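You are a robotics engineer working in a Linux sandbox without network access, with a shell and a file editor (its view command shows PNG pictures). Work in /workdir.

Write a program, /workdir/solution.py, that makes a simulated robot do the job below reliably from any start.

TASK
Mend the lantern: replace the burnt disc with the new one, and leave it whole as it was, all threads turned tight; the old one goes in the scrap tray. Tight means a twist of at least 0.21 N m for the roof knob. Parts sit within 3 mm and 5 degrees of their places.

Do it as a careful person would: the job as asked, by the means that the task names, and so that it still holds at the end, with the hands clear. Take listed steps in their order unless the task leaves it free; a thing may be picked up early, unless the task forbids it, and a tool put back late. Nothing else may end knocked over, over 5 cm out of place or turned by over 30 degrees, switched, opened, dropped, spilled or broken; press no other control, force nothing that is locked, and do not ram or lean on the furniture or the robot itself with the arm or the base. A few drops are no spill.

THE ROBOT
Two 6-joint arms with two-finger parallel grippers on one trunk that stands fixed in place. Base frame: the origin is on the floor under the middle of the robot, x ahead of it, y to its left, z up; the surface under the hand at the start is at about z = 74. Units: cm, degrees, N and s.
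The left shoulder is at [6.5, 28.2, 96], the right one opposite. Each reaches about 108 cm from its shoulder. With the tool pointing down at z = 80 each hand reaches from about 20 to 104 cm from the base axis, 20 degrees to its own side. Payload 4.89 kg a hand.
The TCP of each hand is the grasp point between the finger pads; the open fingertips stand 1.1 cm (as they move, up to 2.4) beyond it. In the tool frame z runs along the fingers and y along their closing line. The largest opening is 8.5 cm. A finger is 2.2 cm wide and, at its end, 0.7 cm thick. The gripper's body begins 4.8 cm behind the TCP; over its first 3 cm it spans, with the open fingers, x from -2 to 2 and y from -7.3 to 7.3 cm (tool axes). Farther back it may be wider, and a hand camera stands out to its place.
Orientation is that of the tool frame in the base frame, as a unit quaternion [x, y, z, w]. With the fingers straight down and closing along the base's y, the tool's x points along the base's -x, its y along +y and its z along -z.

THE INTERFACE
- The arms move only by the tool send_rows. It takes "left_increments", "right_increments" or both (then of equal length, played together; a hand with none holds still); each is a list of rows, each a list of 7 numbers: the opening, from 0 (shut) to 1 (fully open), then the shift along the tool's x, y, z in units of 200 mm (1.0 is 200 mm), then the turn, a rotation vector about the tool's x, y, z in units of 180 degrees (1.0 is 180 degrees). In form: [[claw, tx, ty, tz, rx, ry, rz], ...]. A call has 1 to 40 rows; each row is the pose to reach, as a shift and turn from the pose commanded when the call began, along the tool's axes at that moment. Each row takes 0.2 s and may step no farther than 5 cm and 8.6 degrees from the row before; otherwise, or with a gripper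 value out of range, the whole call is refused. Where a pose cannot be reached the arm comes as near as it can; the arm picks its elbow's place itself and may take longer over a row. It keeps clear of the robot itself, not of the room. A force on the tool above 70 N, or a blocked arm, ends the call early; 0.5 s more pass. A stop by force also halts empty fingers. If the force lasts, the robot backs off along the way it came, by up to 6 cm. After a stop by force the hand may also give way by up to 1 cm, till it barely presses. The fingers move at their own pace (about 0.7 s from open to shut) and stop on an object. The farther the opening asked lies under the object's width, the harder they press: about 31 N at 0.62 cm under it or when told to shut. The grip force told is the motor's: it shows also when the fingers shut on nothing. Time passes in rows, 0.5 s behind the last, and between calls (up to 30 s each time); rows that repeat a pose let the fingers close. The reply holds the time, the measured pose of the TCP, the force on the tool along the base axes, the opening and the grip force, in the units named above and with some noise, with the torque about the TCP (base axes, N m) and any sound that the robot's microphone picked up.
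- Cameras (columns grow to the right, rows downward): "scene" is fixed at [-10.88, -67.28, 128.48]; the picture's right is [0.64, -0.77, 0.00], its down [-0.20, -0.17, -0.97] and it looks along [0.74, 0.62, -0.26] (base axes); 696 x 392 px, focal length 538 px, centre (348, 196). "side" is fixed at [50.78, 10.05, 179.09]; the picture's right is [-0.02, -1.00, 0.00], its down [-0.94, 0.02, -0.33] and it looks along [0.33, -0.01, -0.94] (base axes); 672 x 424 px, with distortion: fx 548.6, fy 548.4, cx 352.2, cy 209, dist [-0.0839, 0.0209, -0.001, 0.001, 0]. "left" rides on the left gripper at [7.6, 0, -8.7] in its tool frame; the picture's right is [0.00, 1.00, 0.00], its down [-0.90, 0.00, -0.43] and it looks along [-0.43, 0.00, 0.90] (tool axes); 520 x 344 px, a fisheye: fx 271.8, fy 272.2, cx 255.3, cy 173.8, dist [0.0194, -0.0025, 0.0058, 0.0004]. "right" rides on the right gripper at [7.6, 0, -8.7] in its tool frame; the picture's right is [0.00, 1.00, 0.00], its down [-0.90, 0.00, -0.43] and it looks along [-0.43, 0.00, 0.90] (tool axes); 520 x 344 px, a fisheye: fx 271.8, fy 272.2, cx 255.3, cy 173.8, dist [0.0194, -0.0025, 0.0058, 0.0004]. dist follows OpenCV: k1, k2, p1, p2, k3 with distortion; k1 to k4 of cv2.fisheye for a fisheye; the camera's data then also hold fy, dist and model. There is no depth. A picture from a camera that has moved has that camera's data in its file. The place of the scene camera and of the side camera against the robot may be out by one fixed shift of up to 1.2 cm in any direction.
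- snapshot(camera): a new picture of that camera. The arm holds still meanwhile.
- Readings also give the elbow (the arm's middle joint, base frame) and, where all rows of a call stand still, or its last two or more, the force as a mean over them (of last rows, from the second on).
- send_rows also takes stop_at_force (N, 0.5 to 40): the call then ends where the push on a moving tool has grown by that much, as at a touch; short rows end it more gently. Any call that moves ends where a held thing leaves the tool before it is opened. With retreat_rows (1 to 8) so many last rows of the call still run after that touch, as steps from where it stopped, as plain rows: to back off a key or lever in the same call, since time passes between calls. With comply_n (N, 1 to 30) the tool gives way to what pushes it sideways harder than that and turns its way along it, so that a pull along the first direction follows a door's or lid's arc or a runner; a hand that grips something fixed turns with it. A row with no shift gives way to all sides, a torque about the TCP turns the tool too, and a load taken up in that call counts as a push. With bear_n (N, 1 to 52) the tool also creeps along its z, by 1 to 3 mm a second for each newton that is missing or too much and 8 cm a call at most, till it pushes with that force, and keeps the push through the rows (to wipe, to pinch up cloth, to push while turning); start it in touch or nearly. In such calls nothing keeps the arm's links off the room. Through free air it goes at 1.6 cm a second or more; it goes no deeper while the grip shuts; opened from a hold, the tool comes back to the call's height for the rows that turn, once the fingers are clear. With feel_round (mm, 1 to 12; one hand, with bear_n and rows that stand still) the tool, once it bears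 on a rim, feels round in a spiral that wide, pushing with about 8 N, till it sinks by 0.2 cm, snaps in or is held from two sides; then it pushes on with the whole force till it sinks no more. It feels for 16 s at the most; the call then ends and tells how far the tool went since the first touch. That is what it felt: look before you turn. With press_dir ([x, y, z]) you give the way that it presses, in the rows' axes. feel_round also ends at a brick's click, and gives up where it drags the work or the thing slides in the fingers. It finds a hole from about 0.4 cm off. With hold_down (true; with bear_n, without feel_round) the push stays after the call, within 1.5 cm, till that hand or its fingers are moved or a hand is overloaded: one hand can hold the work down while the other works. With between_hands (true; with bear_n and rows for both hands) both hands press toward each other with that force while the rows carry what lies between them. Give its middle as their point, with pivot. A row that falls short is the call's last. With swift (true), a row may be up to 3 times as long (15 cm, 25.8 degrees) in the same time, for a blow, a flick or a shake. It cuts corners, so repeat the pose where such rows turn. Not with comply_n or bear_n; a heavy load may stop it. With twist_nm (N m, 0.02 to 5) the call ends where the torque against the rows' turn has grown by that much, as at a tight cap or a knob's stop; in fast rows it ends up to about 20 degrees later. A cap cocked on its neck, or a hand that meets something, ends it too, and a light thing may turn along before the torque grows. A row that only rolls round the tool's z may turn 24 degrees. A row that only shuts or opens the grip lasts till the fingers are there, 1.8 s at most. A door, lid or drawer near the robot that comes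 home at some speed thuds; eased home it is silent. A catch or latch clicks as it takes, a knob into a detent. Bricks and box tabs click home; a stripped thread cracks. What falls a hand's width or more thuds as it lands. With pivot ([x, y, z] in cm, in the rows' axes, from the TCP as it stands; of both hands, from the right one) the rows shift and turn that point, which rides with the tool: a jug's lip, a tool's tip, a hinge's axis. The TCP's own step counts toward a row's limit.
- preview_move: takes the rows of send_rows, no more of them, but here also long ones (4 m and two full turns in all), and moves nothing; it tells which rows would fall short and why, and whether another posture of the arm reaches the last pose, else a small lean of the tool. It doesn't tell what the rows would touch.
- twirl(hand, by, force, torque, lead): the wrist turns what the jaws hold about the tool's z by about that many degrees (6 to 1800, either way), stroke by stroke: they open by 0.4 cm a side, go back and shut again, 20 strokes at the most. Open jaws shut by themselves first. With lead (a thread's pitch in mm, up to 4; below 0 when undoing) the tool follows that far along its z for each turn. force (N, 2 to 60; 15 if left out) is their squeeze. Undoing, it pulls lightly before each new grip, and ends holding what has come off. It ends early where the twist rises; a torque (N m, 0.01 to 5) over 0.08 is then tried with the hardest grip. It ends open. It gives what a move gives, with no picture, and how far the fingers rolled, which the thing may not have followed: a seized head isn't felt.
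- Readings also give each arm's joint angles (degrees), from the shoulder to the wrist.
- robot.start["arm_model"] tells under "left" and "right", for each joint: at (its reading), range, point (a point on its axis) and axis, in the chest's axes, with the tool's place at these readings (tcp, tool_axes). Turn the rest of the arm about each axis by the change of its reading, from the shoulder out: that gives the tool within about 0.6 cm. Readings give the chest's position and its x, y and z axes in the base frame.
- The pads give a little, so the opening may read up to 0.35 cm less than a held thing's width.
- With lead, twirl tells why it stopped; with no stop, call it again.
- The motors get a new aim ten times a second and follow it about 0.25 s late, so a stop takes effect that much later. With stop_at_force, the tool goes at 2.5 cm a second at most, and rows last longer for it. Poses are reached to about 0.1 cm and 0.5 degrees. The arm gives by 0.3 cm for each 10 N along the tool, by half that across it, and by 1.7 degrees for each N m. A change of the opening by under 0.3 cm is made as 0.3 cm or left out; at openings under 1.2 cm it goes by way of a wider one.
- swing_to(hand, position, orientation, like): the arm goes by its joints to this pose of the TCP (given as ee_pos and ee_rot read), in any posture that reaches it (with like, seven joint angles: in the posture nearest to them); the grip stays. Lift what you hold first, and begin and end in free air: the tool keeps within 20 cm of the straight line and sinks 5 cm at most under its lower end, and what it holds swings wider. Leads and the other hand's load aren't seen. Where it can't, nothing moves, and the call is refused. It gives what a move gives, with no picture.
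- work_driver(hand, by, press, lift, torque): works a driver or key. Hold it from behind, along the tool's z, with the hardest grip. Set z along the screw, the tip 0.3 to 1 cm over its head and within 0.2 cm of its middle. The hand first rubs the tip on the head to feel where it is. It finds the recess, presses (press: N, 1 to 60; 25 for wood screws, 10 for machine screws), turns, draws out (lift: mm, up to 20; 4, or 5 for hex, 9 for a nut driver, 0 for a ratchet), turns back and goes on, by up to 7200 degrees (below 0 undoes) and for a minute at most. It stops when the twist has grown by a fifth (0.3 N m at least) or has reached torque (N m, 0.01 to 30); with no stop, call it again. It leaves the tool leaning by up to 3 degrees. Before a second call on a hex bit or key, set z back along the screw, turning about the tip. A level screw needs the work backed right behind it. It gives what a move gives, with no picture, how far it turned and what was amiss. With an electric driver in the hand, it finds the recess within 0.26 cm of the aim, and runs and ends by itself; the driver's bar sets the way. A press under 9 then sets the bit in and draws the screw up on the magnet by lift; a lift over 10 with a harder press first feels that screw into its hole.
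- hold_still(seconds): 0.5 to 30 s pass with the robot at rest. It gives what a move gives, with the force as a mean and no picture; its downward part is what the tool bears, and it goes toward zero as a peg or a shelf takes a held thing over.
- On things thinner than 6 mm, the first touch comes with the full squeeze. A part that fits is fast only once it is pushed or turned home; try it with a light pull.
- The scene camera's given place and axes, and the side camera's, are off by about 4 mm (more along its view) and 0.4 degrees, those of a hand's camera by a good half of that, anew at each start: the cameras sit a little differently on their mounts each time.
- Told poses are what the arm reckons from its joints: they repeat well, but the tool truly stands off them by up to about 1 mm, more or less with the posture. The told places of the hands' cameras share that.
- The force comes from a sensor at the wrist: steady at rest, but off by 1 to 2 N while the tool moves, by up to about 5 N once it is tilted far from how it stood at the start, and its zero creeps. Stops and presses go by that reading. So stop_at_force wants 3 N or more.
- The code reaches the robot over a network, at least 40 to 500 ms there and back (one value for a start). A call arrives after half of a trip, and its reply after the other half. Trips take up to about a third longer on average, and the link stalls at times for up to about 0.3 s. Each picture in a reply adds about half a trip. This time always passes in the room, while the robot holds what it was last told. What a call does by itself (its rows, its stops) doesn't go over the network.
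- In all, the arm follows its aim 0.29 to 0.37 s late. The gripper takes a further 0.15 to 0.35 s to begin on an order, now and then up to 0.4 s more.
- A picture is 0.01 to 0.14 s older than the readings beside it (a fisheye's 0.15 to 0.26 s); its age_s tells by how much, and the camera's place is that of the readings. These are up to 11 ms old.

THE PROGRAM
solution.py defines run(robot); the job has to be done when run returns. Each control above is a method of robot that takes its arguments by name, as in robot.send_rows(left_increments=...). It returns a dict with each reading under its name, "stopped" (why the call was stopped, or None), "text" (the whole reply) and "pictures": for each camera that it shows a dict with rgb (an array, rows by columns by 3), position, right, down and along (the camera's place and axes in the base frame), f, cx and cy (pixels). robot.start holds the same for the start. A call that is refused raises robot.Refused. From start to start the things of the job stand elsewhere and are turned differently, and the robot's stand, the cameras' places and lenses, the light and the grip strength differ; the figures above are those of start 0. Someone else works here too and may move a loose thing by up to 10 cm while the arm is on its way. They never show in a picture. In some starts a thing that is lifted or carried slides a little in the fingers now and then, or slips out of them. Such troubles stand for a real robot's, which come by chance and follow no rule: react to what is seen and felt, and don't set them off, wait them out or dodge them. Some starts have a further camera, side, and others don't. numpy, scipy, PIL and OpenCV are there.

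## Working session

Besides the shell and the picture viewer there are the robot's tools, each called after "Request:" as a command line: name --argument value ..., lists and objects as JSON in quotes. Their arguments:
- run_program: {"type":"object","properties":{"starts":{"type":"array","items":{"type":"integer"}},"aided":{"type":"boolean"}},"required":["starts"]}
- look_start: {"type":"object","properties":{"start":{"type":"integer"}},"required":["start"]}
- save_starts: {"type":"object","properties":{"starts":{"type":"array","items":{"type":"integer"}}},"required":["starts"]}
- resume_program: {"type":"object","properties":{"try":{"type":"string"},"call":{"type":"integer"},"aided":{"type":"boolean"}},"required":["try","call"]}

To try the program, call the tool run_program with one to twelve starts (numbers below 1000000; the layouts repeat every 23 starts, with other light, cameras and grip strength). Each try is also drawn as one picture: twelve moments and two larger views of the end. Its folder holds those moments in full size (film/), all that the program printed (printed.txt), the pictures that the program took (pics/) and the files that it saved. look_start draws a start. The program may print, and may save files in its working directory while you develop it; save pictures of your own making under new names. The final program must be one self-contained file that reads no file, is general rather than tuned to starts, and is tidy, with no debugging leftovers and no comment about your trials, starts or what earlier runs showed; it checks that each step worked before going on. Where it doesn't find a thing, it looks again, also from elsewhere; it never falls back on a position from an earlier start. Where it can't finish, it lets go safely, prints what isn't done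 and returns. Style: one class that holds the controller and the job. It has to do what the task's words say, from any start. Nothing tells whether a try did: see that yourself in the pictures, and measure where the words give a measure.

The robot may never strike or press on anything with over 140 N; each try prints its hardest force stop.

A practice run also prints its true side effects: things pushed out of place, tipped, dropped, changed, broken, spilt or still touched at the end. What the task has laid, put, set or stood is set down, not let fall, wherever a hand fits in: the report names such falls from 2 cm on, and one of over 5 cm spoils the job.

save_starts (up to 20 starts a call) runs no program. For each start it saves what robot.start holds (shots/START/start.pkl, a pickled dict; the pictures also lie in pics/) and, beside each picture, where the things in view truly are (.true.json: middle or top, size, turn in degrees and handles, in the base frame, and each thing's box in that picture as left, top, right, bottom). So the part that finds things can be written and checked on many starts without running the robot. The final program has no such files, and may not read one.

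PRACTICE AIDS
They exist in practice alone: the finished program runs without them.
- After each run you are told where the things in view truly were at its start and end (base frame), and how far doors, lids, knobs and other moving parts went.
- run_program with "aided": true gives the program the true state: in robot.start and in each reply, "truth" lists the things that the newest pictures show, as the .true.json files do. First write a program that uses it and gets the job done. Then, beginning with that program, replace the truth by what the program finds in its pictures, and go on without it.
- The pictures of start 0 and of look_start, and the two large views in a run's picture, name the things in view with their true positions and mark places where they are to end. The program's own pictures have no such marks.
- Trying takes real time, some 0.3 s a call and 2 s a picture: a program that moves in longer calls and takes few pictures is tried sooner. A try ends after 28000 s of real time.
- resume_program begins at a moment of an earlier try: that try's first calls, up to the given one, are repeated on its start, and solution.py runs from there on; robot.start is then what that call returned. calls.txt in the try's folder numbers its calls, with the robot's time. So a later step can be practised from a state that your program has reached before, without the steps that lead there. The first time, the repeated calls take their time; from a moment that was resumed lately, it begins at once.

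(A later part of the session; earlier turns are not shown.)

View /workdir/v/a.png

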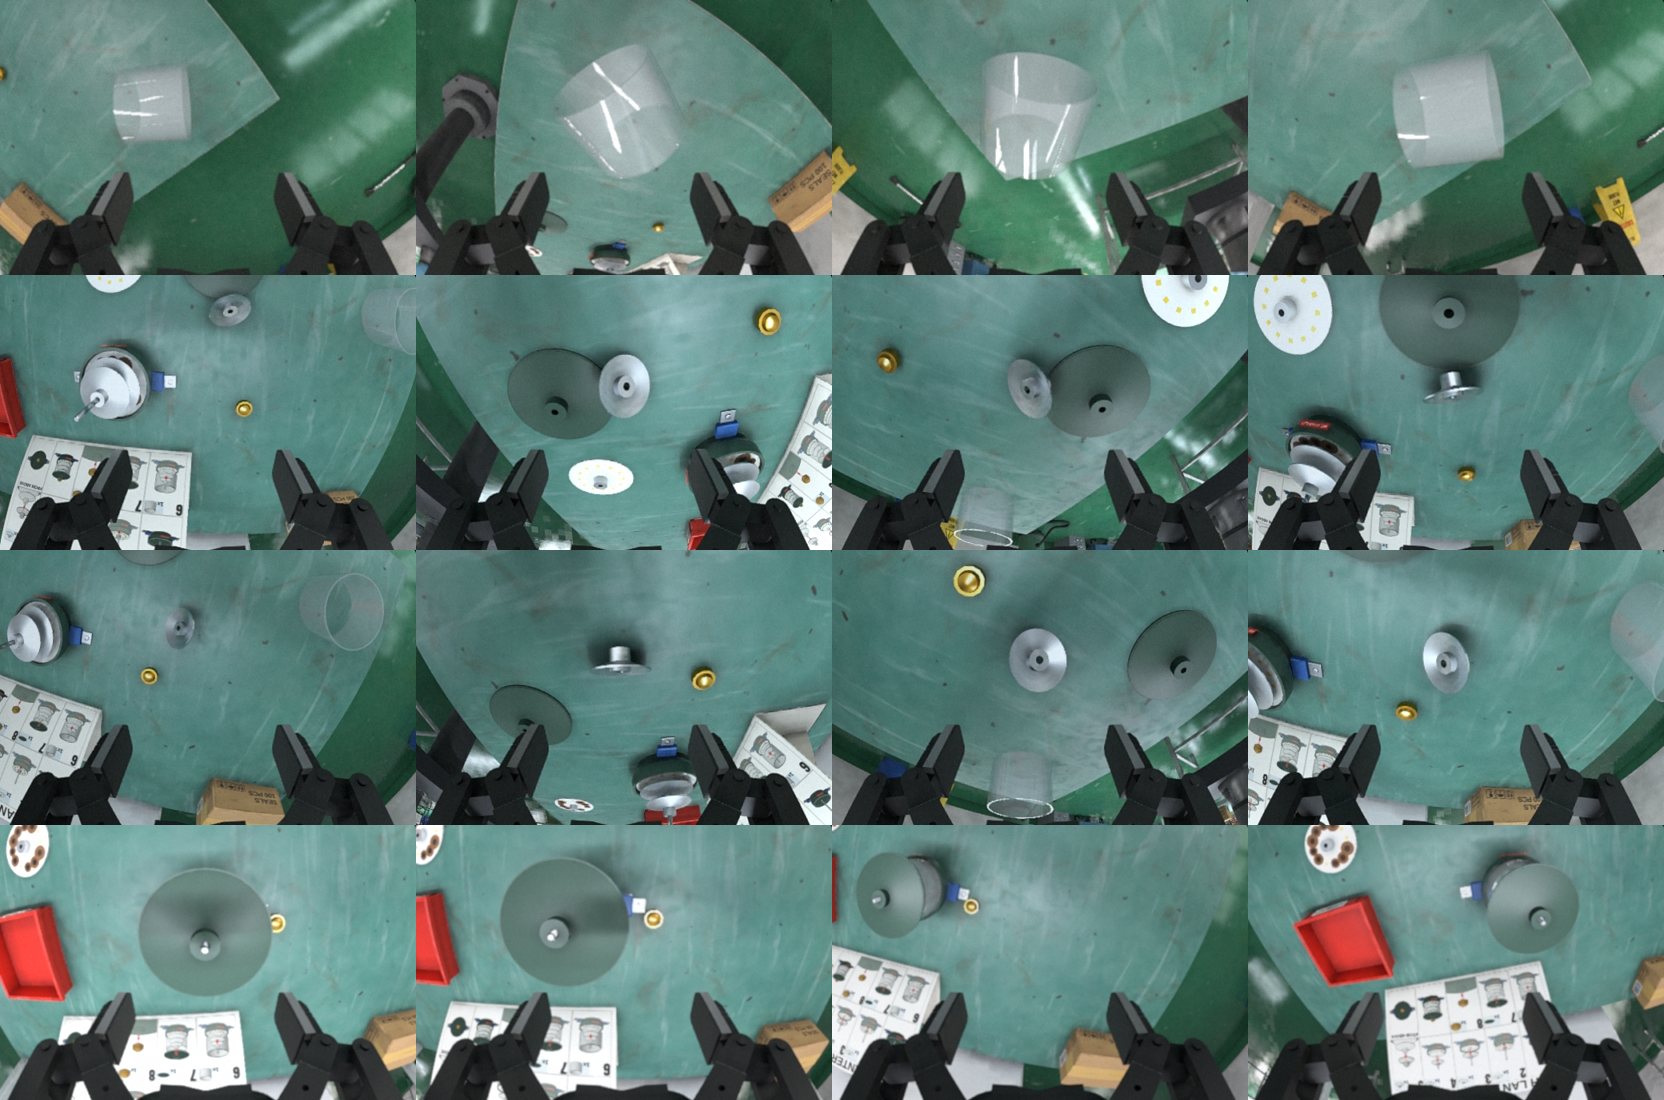

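```bash
cd /workdir && wc -l src/*.py *.py && cat src/a_vision.py
```

```text
   469 src/a_vision.py
   804 src/b_job.py
    93 src/z_dev.py
    48 base.py
    13 build.py
    11 c1.py
    35 cam.py
     9 crop.py
    37 dims.py
    44 dims2.py
    16 e1.py
    15 g1.py
     8 land.py
    11 o1.py
    13 q1.py
     6 q2.py
     8 q3.py
    36 q4.py
     7 q5.py
    37 rp.py
    14 sheet.py
    13 slips.py
  1413 solution.py
     9 summ.py
    26 t1.py
    15 t10.py
    17 t11.py
     9 t12.py
    26 t13.py
     6 t14.py
    11 t2.py
    30 t3.py
    11 t4.py
     9 t5.py
    23 t6.py
    11 t7.py
    20 t8.py
    27 t9.py
    51 vis.py
    47 x_drop.py
    11 x_knob.py
  3519 total
"""Mend the path lantern: take it apart, swap the burnt disc for the new one, rebuild it.

The left hand works on the lantern and parks its parts on the bench; the right hand serves the
scrap tray and fetches what the left one cannot reach. All parts are round, so they are found by
fitting their circular edges in the hand cameras' pictures. Units: cm, degrees, N, N m.
"""
from itertools import product
from types import SimpleNamespace

import cv2
import numpy as np
from scipy.ndimage import maximum_filter1d
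from scipy.optimize import least_squares
from scipy.spatial.transform import Rotation

UP = np.array([0.0, 0.0, 1.0])
# The bench's height, and the x at which the leaflet stands behind the work.
BENCH, BACK = 74.0, 106.0

# The rod's top, the height at which parts pass it and its thread's pitch; heights are over the bench.
ROD_TOP, CLEAR, PITCH = 17.4, 19.7, 0.125
# The height of the middle of the knob's grip band, and its outline: radii at heights from there.
KNOB_BAND = 0.9
KNOB_PROFILE = [(0.8, -0.9), (1.58, -0.5), (1.58, 0.5), (0.85, 1.0), (0.4, 1.25)]
# The ways in which it can lie (upright, on its side, on its dome): its tilt and that band's height.
KNOB_RESTS = [(0, KNOB_BAND), (90, 1.55), (153, 1.38)]
# The tray's side, and the heights of its rim and floor.
TRAY_SIDE, TRAY_TOP, TRAY_FLOOR = 18.5, 5.3, 0.4

# The hand: the fingertips' distance beyond the TCP, a finger's half width, the largest opening.
TIP, PAD, OPEN = 2.38, 1.1, 8.5
# Balls that cover fingers, gripper and camera: x, y, z in the tool frame, and radius.
HAND = np.array([(0, side * y, z, radius) for side in (-1, 1)
                 for y, z, radius in ((1.5, 0.9, 1.6), (3.8, -1.5, 2.0), (4.3, -6.0, 2.9))]
                + [(0, 0, -6, 3), (-1.5, 0, -11, 4.8), (0, 0, -17, 4.8), (8.3, 0, -9.4, 2.4), (5, 0, -11, 2.5)])
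# The arms: their base joints, the lengths of tool, wrist link, wrist offset and stretched arm, the wrist's roll.
BASES = {"left": np.array([6.0, 42.0, 96.0]), "right": np.array([6.0, -42.0, 96.0])}
TOOL, WRIST_LINK, WRIST_OFFSET, ARM, WRIST_ROLL = 24.2, 10.0, 13.3, 81.7, 172.0

# Where the hands wait, the spot that both reach well, and the spots from which the bench is searched.
REST = {"left": np.array([52.0, 48.0, 110.0]), "right": np.array([52.0, -45.0, 110.0])}
MIDDLE = np.array([66.0, 0.0, BENCH])
STATIONS = [np.array([x, y, BENCH]) for x, y in
            ((66, 48), (58, 20), (70, 14), (84, -20), (88, 12), (62, -22), (84, 50), (62, 75), (80, -45), (86, 72))]

# The room kept in free air, the slope of a way over things, and how far someone may shift a loose thing.
MARGIN, SLOPE, DRIFT = 2.0, 2.5, 10.0
# Scooping up a rim: the tool's bank, the opening, and how high and how far inside the rim the fingertips go.
SCOOP_BANK, SCOOP_OPENING, SCOOP_HEIGHT, SCOOP_DEPTH = 50.0, 2.5, 1.65, 1.8
# The knob's turn in one stroke of the wrist, and its final twist.
STROKE, TIGHT = 310.0, 0.33


def describe(name, kind, radius, height, seat, width, shoulder, lean, berth, edges):
    """A round part.

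    seat: its foot's height in the lantern; width: what the jaws span; shoulder: the lowest height
    that a fingertip may reach; lean: the tool's slant that keeps the hand off the rod; berth: where
    it is best parked, from the rod; edges: circles (radius, height, side, weight), seen on the side
    near to (1) or far from (-1) the camera or all round (0).
    """
    return SimpleNamespace(name=name, kind=kind, radius=radius, height=height, seat=seat, width=width,
                           shoulder=shoulder, lean=lean, berth=np.array([*berth, 0.0]), edges=edges,
                           place=None, mounted=kind != "new", lost=False, offset=None, up=None, facing=np.zeros(3))


def lantern_parts():
    """The lantern's parts from the top down, and the new disc."""
    def louvre(size, radius, seat, berth):
        return describe(size + " louvre", "louvre", radius, 2.6, seat, 2.3, 1.05, 28, berth,
                        [(radius, 0.25, 0, 1.0), (1.2, 2.6, 0, 0.3), (0.45, 2.6, 0, 0.2)])

    def disc(state):
        return describe(state + " disc", state, 6.1, 1.8, 4.0, 2.5, 0.3, 37, (-20, -18),
                        [(6.1, 0.0, 1, 1.0), (6.1, 0.3, -1, 1.0), (1.3, 1.8, 0, 0.15), (0.45, 1.8, 0, 0.15)])

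    return [
        describe("knob", "knob", 1.6, 2.2, 16.4, 3.1, 0.05, 0, (4, 24), [(1.57, 1.4, 0, 1.0), (1.57, 0.4, 1, 0.5)]),
        describe("roof", "roof", 7.4, 2.6, 13.8, 3.0, 1.25, 0, (-25, 10),
                 [(7.4, 0.3, 0, 1.0), (7.2, 0.3, 0, 0.5), (1.5, 2.6, 0, 0.25), (0.45, 2.6, 0, 0.2)]),
        describe("globe", "globe", 6.2, 9.5, 4.3, 0.42, 7.3, 0, (-20, 52),
                 [(6.2, 9.5, 0, 1.0), (5.9, 9.5, 0, 1.0), (6.2, 0.0, 1, 0.5), (5.9, 0.0, -1, 0.5)]),
        louvre("small", 3.5, 11.0, (-7, 28)), louvre("medium", 4.4, 8.4, (-18, 24)),
        louvre("large", 5.3, 5.8, (-18, -6)),
        disc("burnt"), disc("new")]


def make_view(picture, gains=1.0):
    """A hand camera's picture with the camera's place, axes (rows: right, down, along) and lens."""
    rgb = np.minimum(np.asarray(picture["rgb"])[:, :, :3] * gains, 255).astype(np.float32)
    smooth = cv2.GaussianBlur(rgb, (0, 0), 0.9)
    dx, dy = (cv2.Sobel(smooth, cv2.CV_32F, *order) / 8 for order in ((1, 0), (0, 1)))
    xx, yy, xy = (dx * dx).sum(2), (dy * dy).sum(2), (dx * dy).sum(2)
    grain = max(float(np.percentile(xx + yy, 40)), 0.5)
    return SimpleNamespace(
        rgb=cv2.GaussianBlur(rgb, (0, 0), 0.6), clear=np.ones(rgb.shape[:2], np.float32), grain=grain,
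        slant=np.dstack([xx - yy, 2 * xy]) / (xx + yy + 4 * grain)[..., None],
        place=np.array(picture["position"], float),
        axes=Rotation.from_matrix([picture["right"], picture["down"], picture["along"]]).as_matrix(),
        focal=np.array([picture["f"], picture.get("fy", picture["f"])]),
        centre=np.array([picture["cx"], picture["cy"]]),
        dist=np.array(picture.get("dist", [0.0] * 5), float), fisheye=picture.get("model") == "fisheye")


def remounted(view, error):
    """The view with its camera shifted and turned along the camera's own axes."""
    moved = SimpleNamespace(**vars(view))
    moved.place = view.place + error[:3] @ view.axes
    moved.axes = Rotation.from_rotvec(error[3:], degrees=True).as_matrix() @ view.axes
    return moved


def project(view, points):
    """The pixels that show points of the base frame."""
    local = (np.asarray(points, float) - view.place) @ view.axes.T
    k = view.dist
    if view.fisheye:
        off = np.hypot(local[..., 0], local[..., 1]) + 1e-9
        angle = np.arctan2(off, local[..., 2])
        sq = angle * angle
        bent = angle * (1 + sq * (k[0] + sq * (k[1] + sq * (k[2] + sq * k[3]))))
        flat = local[..., :2] * (bent / off)[..., None]
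    else:
        x, y = (local[..., i] / np.maximum(local[..., 2], 1e-3) for i in (0, 1))
        sq = np.minimum(x * x + y * y, 2.0)
        gain = 1 + sq * (k[0] + sq * (k[1] + sq * k[4]))
        flat = np.stack([x * gain + 2 * k[2] * x * y + k[3] * (sq + 2 * x * x),
                         y * gain + 2 * k[3] * x * y + k[2] * (sq + 2 * y * y)], -1)
    return flat * view.focal + view.centre


def sample(image, pixels, method=cv2.INTER_LINEAR):
    """An image's values at a table of pixels; zero outside of the image."""
    pixels = np.clip(pixels, -1e3, 1e4).astype(np.float32)
    return cv2.remap(image, pixels[..., 0], pixels[..., 1], method)


def hide_fingers(view, place, axes, opening):
    """Marks the picture's border and the hand's own fingers as not to be read."""
    inner, tip = opening / 2, TIP - 1.3 * (opening / OPEN) ** 3
    boxes = [(1.2, inner - 0.05, inner + 0.9, tip - 4.0, tip + 0.1),
             (1.2, inner - 0.05, inner + 1.6, tip - 4.0, tip - 1.4),
             (1.9, inner - 0.05, inner + 2.6, -7.0, tip - 3.6)]
    shapes = [[(x, side * y, z) for x, y, z in product((-half, half), (y0, y1), (z0, z1))]
              for side in (-1, 1) for half, y0, y1, z0, z1 in boxes]
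    shapes += [[(x, side * y, z) for x in (-2, 2) for y, z in ((inner + 2.4, tip - 3.6), (7.6, -6.5), (inner, -7))]
               for side in (-1, 1)]
    shapes.append(list(product((-2.2, 2.2), (-4, 0, 4), (-4.8, -7))))
    hidden = np.zeros(view.clear.shape, np.uint8)
    for shape in shapes:
        corners = project(view, place + np.array(shape) @ axes.T)
        cv2.fillConvexPoly(hidden, cv2.convexHull(np.round(corners).astype(np.int32)), 1)
    hidden[[0, -1]] = hidden[:, [0, -1]] = 1
    view.clear = 1 - cv2.dilate(hidden, np.ones((7, 7), np.uint8)).astype(np.float32)


def white_balance(view):
    """The colour gains that make the hand's own fingers look as grey as they are."""
    fingers = view.rgb[cv2.erode(1 - view.clear, np.ones((15, 15), np.uint8)) > 0.5]
    colour = fingers[fingers.sum(1) <= np.percentile(fingers.sum(1), 60)].mean(0) + 1
    return (np.array([0.98, 1.04, 0.98]) * colour.mean() / colour) ** 0.85


def bench_colour(view):
    """The bench's green as this picture shows it."""
    pixels = project(view, grid(np.array([75.0, 20.0, BENCH]), 60, 1.0)[36:-36])
    colours = sample(view.rgb, pixels)[sample(view.clear, pixels) > 0.5]
    green = colours[colours[:, 1] > 1.12 * colours[:, 0]]
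    return np.median(green if len(green) else view.rgb.reshape(-1, 3), axis=0)


def upright(tilt):
    """The axes of a part that is tipped about the base's x and y."""
    return Rotation.from_rotvec([tilt[0], tilt[1], 0.0], degrees=True).as_matrix()


def tilt_of(up):
    """The turns about the base's x and y that tip an upright part's axis to this one."""
    return np.degrees(np.arctan2(np.hypot(*up[:2]), up[2])) * np.array([-up[1], up[0]]) / (np.hypot(*up[:2]) + 1e-9)


def outline(edges, count):
    """Points on a part's edges in its own frame, with outward directions, sides and weights."""
    points, outward, sides, weights = [], [], [], []
    for radius, height, side, weight in edges:
        n = int(count * np.clip(np.sqrt(radius / 5), 0.25, 1))
        angle = (np.arange(n) + 0.5) * 2 * np.pi / n
        outward.append(np.stack([np.cos(angle), np.sin(angle), np.zeros(n)], 1))
        points.append(outward[-1] * radius + height * UP)
        sides.append(np.full(n, side))
        weights.append(np.full(n, weight / n))
    return [np.concatenate(column) for column in (points, outward, sides, weights)]


def trace(view, shape, places, tilt):
    """For a part at each of the places: its edges' pixels, their normals, and weights as due and as seen."""
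    points, outward, sides, weights = shape
    axes = upright(tilt)
    points, outward = places[:, None] + points @ axes.T, outward @ axes.T
    pixels = project(view, points)
    tangent = project(view, points + 0.05 * np.cross(axes[:, 2], outward)) - pixels
    normal = tangent[..., ::-1] * [1, -1] / (np.linalg.norm(tangent, axis=-1, keepdims=True) + 1e-9)
    due = weights * (sides * ((view.place - points) * outward).sum(-1) >= 0)
    return pixels, normal, due, due * (sample(view.clear, pixels) > 0.5)


def match(view, edges, places, tilt=(0, 0)):
    """How well the picture's edges follow the part's, at each of the places: 1 at best."""
    shape, places, scores = outline(edges, 40), np.atleast_2d(places), []
    for first in range(0, len(places), 4000):
        pixels, normal, due, seen = trace(view, shape, places[first:first + 4000], tilt)
        slant = sample(view.slant, pixels)
        nx, ny = normal[..., 0], normal[..., 1]
        agreement = slant[..., 0] * (nx * nx - ny * ny) + slant[..., 1] * 2 * nx * ny
        scores.append((agreement * seen).sum(1) / np.maximum(seen.sum(1), 0.65 * due.sum(1)))
    return np.concatenate(scores)


def edge_points(view, shape, place, tilt, window):
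    """The picture's edges within so many pixels of the part's: pixels, normals and weights."""
    pixels, normal, _, seen = (item[0] for item in trace(view, shape, place[None], tilt))
    steps = np.arange(-window - 0.5, window + 0.51, 0.25)
    profile = sample(view.rgb, pixels[:, None] + steps[:, None] * normal[:, None], cv2.INTER_CUBIC)
    rise, steps = np.linalg.norm(profile[:, 4:] - profile[:, :-4], axis=2), steps[2:-2]
    peak = np.zeros_like(rise)
    peak[:, 1:-1] = rise[:, 1:-1] * (rise[:, 1:-1] >= np.maximum(rise[:, :-2], rise[:, 2:]))
    best = (np.sqrt(peak) * np.exp(-0.5 * (steps / window) ** 2)).argmax(1)
    strength = peak[np.arange(len(best)), best] ** 2
    trust = (seen > 0) * strength / (strength + 12 * view.grain)
    return pixels + steps[best, None] * normal, normal, np.sqrt(trust)


def fit(views, edges, start, spread, windows=(4, 2.5, 1.5, 1.5)):
    """Fits a part's place (3), its tilt (2) and the camera's mounting error (6) to the views.

    spread tells how far each of these may plausibly lie from its start; 0 holds it fixed.
    """
    shape = outline(edges, 90)
    start, spread = (np.pad(np.array(values, float), (0, 11 - len(values))) for values in (start, spread))
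    free, state = spread > 0, start.copy()
    for window in windows:
        found = [edge_points(remounted(view, state[5:]), shape, state[:3], state[3:5], window) for view in views]

        def misfit(values):
            state[free] = values
            points = state[:3] + shape[0] @ upright(state[3:5]).T
            gaps = np.concatenate([((project(remounted(view, state[5:]), points) - pixels) * normal).sum(1)
                                   for view, (pixels, normal, _) in zip(views, found)])
            soft = np.sign(gaps) * np.sqrt(np.log1p((gaps / (0.3 * window)) ** 2)) * 0.3 * window
            return np.concatenate([soft * np.concatenate([trust for _, _, trust in found]),
                                   (values - start[free]) / spread[free]])

        state[free] = least_squares(misfit, state[free], method="lm", xtol=1e-5).x
    return state


def ring(place, radii, height, count=48):
    """Points on level circles about a place: a row for each radius."""
    angle = np.arange(count) * 2 * np.pi / count
    around = np.stack([np.cos(angle), np.sin(angle), np.zeros(count)], 1)
    return place + np.array(radii)[:, None, None] * around + height * UP


def colour_fits(view, part, place):
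    """Whether the face at this place has the part's colour."""
    height = {"knob": 1.4, "globe": 0.0}.get(part.kind, 0.4)
    pixels = project(view, ring(place, part.radius * np.linspace(0.5, 0.9, 5), height))
    colours = sample(view.rgb, pixels)[sample(view.clear, pixels) > 0.5]
    if len(colours) < 60:
        return False
    red, green, blue = colours.T + 1
    grey = np.ptp(colours, axis=1) < 0.2 * colours.max(1)
    pale = np.mean(grey & (red > 1.45 * bench_colour(view)[0]))
    brown = np.mean((red > 1.3 * green) & (green > 1.1 * blue))
    gold = np.mean((red > 0.98 * green) & (green > 1.25 * blue))
    return {"knob": gold > 0.25, "roof": pale < 0.3, "globe": part.mounted or pale < 0.4,
            "louvre": np.mean(grey) > 0.4, "burnt": brown > 0.03 and pale > 0.1,
            "new": brown <= 0.03 and pale > 0.6}[part.kind]


def grid(centre, span, step):
    """A square of level places about a centre."""
    ticks = np.arange(-round(span / step), round(span / step) + 1) * step
    return centre + np.stack(np.meshgrid(ticks, ticks, [0.0], indexing="ij"), -1)[:, :, 0]


def search(view, part, centre, span, least, others=()):
    """The place of an upright part within span of the centre and clear of the others, or None.

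    least is the poorest match that is accepted.
    """
    step = float(np.clip(np.linalg.norm(view.place - centre) / 110, 0.1, 0.4))
    places = grid(centre, span, step)
    places = places[(sample(np.ones_like(view.clear), project(view, places)) > 0) & (places[..., 0] < BACK)]
    for place, radius in others:
        places = places[np.linalg.norm(places[:, :2] - place[:2], axis=1) > radius]
    scores = match(view, part.edges, places) if len(places) else np.zeros(1)
    for _ in range(6):
        if scores.max() < 0.3:
            break
        guess = places[scores.argmax()]
        scores[np.linalg.norm(places - guess, axis=1) < 1.5] = 0
        place = fit([view], part.edges, guess, [0.5, 0.5, 0.15], (2.5, 1.5, 1.5))[:3]
        if match(view, part.edges, place)[0] > least and colour_fits(view, part, place):
            return place
    return None


def fit_mounting(views, edges, near):
    """Fits the camera's mounting error and a part's place to views of a part whose height is known.

    Gives both, and the poorest match among the views.
    """
    places, guesses = grid(near, 1.8, 0.15), []
    for depth in np.arange(-1.5, 1.6, 0.25):
        error = np.array([0, 0, depth, 0, 0, 0])
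        scores = np.array([match(remounted(view, error), edges, places.reshape(-1, 3)) for view in views])
        guesses.append((scores.max(1).sum(), [*places.reshape(-1, 3)[scores.argmax(1)].mean(0), 0, 0, *error]))
    state = fit(views, edges, max(guesses)[1], [0.5, 0.5, 0.03, 0, 0] + [0.3] * 3 + [0.2] * 3,
                (10, 7, 4, 2.5, 1.5, 1.5)[4 - len(views):])
    return state[5:], state[:3], min(match(remounted(view, state[5:]), edges, state[:3])[0] for view in views)


def fit_held(view, part, foot, up, closing):
    """The foot and the upward axis of a held part, which may have slid down or swung between the fingers."""
    ahead, guesses = np.cross(closing, UP), []
    slides = np.array([x * ahead - z * UP for x in np.arange(-0.6, 0.61, 0.1) for z in np.arange(-0.6, 1.81, 0.1)])
    for swing in range(-10, 11, 2):
        tilt = tilt_of(Rotation.from_rotvec(swing * closing, degrees=True).apply(up))
        scores = (match(view, part.edges, foot + slides, tilt)
                  - 0.08 * np.linalg.norm(slides, axis=1) - 0.01 * abs(swing))
        guesses.append((scores.max(), [*foot + slides[scores.argmax()], *tilt]))
    state = fit([view], part.edges, max(guesses)[1], [0.3, 0.3, 0.3, 2, 2], (3, 2, 1.5, 1.5))
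    return state[:3], upright(state[3:5])[:, 2]


def rim_guesses(view, part, centre, span, heights, known=()):
    """Likely middles and tilts of a fallen part's rim in one view, with their matches, the best first.

    heights are those of the rim's lowest point; rims that line up with a known point are left out.
    """
    rim, guesses = [(part.radius, 0.0, 0, 1.0)], []
    step = np.linalg.norm(view.place - centre) / 100
    tilts = [tilt * ring(np.zeros(3), [1.0], 0, count)[0, :, :2]
             for tilt, count in ((0, 1), (18, 6), (36, 10), (54, 14), (72, 16), (88, 18))]

    def unknown(places):
        pixels = project(view, places)
        free = (sample(view.clear, pixels[None])[0] > 0.5) & (places[:, 0] < BACK + 4)
        for pixel in project(view, np.reshape(known, (-1, 3))):
            free &= np.linalg.norm(pixels - pixel, axis=1) > 14
        return places[free]

    for tilt, height in product(np.vstack(tilts), heights):
        middle = np.append(centre[:2], BENCH + height + part.radius * np.sin(np.radians(np.hypot(*tilt))))
        places = unknown(grid(middle, span, step).reshape(-1, 3))
        if len(places):
            scores = match(view, rim, places, tilt)
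            guesses.append((scores.max(), [*places[scores.argmax()], *tilt]))
    states = [fit([view], rim, guess, [1, 1, 3, 15, 15]) for _, guess in sorted(guesses)[-16:]]
    return sorted(((match(view, rim, state[:3], state[3:5])[0], list(state[:5])) for state in states
                   if len(unknown(state[None, :3])) and state[2] > BENCH - 1.5), reverse=True)


def spot_fallen(view, part, centre, known):
    """Points that may be the middle of a fallen part's rim, the nearest to the centre first."""
    spots = []
    for agreement, state in rim_guesses(view, part, centre, 22, (1.5, 9), known):
        if agreement > 0.55 and all(np.linalg.norm(project(view, state[:3]) - project(view, spot)) > 14
                                    for spot in spots):
            spots.append(np.array(state[:3]))
    return sorted(spots[:3], key=lambda spot: np.linalg.norm(spot - centre))


def fit_fallen(views, part, near):
    """The foot and the upward axis of a part whose rim is near this point, or None."""
    rim, fits = [(part.radius, 0.0, 0, 1.0)], []
    for view in views:
        for _, guess in rim_guesses(view, part, near, 4, (0.3, 2.3, 4.5, 7, 10, 13))[:4]:
            state = fit(views, rim, guess, [1, 1, 1, 10, 10], (8, 5, 3, 2, 1.5))
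            fits.append((np.mean([match(view, rim, state[:3], state[3:5]) for view in views]), list(state[:5])))
    agreement, state = max(fits, default=(0, None))
    if agreement < 0.5:
        return None

    def marks_seen(up):
        foot = state[:3] - part.edges[0][1] * up
        return sum(match(view, [(radius, height * ((view.place - foot) @ up > 0), 0, 1.0)
                                for radius, height, _, _ in part.edges[-2:]], foot, tilt_of(up))[0] for view in views)

    up = max((side * upright(state[3:])[:, 2] for side in (1, -1)), key=marks_seen)
    return state[:3] - part.edges[0][1] * up, up


def brass(view):
    """Where the picture shows the knob's brass, in shade, lit or glinting white."""
    red, green, blue = np.moveaxis(view.rgb, 2, 0)
    sure = (blue < 0.7 * green) & (red > 0.7 * green) & (red < 1.7 * green)
    glint = (cv2.dilate(sure.astype(np.uint8), np.ones((9, 9), np.uint8)) > 0) & (red > 0.95 * green) & (red > 170)
    shown = ((sure | glint) & (view.clear > 0.5)).astype(np.uint8)
    return cv2.morphologyEx(shown, cv2.MORPH_CLOSE, np.ones((3, 3), np.uint8))


def spot_knob(view, centre, span, others):
    """The place of the knob on the bench, however it lies, or None."""
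    places = grid(centre + 1.2 * UP, span, 0.15)
    shown = (sample(brass(view).astype(np.float32), project(view, places)) > 0.5) & (places[..., 0] < BACK)
    spots = []
    for contour in cv2.findContours(shown.astype(np.uint8), cv2.RETR_EXTERNAL, cv2.CHAIN_APPROX_NONE)[0]:
        middle, sides, _ = cv2.minAreaRect(places[contour[:, 0, 1], contour[:, 0, 0], :2].astype(np.float32))
        spot = np.array([*middle, BENCH])
        if (1.9 < min(sides) and 2.7 < max(sides) < 4.6 and bare_bench(view, ring(spot, [3.5], 0)).mean() > 0.2
                and all(np.linalg.norm((spot - place)[:2]) > radius for place, radius in others)):
            spots.append(spot)
    return min(spots, key=lambda spot: np.linalg.norm(spot - centre), default=None)


def fit_knob(views, near):
    """The foot and the upward axis of the knob that lies near this point, by its outline, or None."""
    around = ring(np.zeros(3), [1.0], 0, 24)[0, :, :2].T
    shape = np.vstack([ring(np.zeros(3), [radius], height, 24)[0] for radius, height in KNOB_PROFILE])
    extents = []
    for view in views:
        blobs = [blob[:, 0] for blob in cv2.findContours(brass(view), cv2.RETR_EXTERNAL, cv2.CHAIN_APPROX_NONE)[0]
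                 if np.linalg.norm(blob[:, 0].mean(0) - project(view, near)) < 30]
        if not blobs:
            return None
        extents.append((max(blobs, key=len) @ around).max(0) + 0.5)

    def misfit(state, tilt, height):
        turned = Rotation.from_euler("ZY", [state[2], tilt], degrees=True).apply(shape)
        points = turned + [state[0], state[1], BENCH + height]
        return np.concatenate([(project(view, points) @ around).max(0) for view in views]) - np.concatenate(extents)

    fits = [(least_squares(misfit, [near[0], near[1], way], args=rest, x_scale=[1, 1, 30], loss="soft_l1"), *rest)
            for rest in KNOB_RESTS for way in range(0, 360, 60)]
    best, tilt, height = min(fits, key=lambda result: result[0].cost)
    up = Rotation.from_euler("ZY", [best.x[2], tilt], degrees=True).apply(UP)
    return (np.array([*best.x[:2], BENCH + height]) - KNOB_BAND * up, up) if np.abs(best.fun).mean() < 3 else None


def find_tray(view):
    """The red tray's middle on the bench and the points along its walls, or None."""
    red, green, blue = np.moveaxis(view.rgb, 2, 0)
    count, labels, stats, _ = cv2.connectedComponentsWithStats(
        ((red > 1.9 * green) & (red > 1.7 * blue) & (red > 40)).astype(np.uint8))
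    if count < 2:
        return None
    blob = cv2.findNonZero((labels == 1 + stats[1:, cv2.CC_STAT_AREA].argmax()).astype(np.uint8))
    shape = cv2.fillConvexPoly(np.zeros_like(view.clear), cv2.convexHull(blob), 1.0)
    places = grid(np.array([view.place[0] + 15, view.place[1], BENCH]), 50, 0.2)
    inside = np.logical_and(*(sample(shape, project(view, places + z * UP)) > 0.5 for z in (0.5, TRAY_TOP)))
    if inside.sum() < 100:
        return None
    box = cv2.minAreaRect(places[inside][:, :2].astype(np.float32))
    if np.abs(np.array(box[1]) - TRAY_SIDE).max() > 1.6:
        return None
    corners = cv2.boxPoints(box)
    walls = [a + (b - a) * t for a, b in zip(corners, np.roll(corners, 1, 0)) for t in np.arange(0, 1, 1 / 8)]
    return SimpleNamespace(place=np.array([*box[0], BENCH]), walls=np.array(walls))


def bare_bench(view, places):
    """For a table of places: where the picture shows the bench's own green."""
    pixels, bench = project(view, places), bench_colour(view)
    colours = sample(cv2.medianBlur(view.rgb.astype(np.uint8), 9), pixels).astype(float) + 1
    hue = np.abs(colours / colours.sum(-1, keepdims=True) - bench / bench.sum()).sum(-1)
    light = colours.sum(-1) / bench.sum()
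    return (sample(view.clear, pixels) > 0.5) & (hue < 0.11) & (light > 0.62) & (light < 1.5)
```

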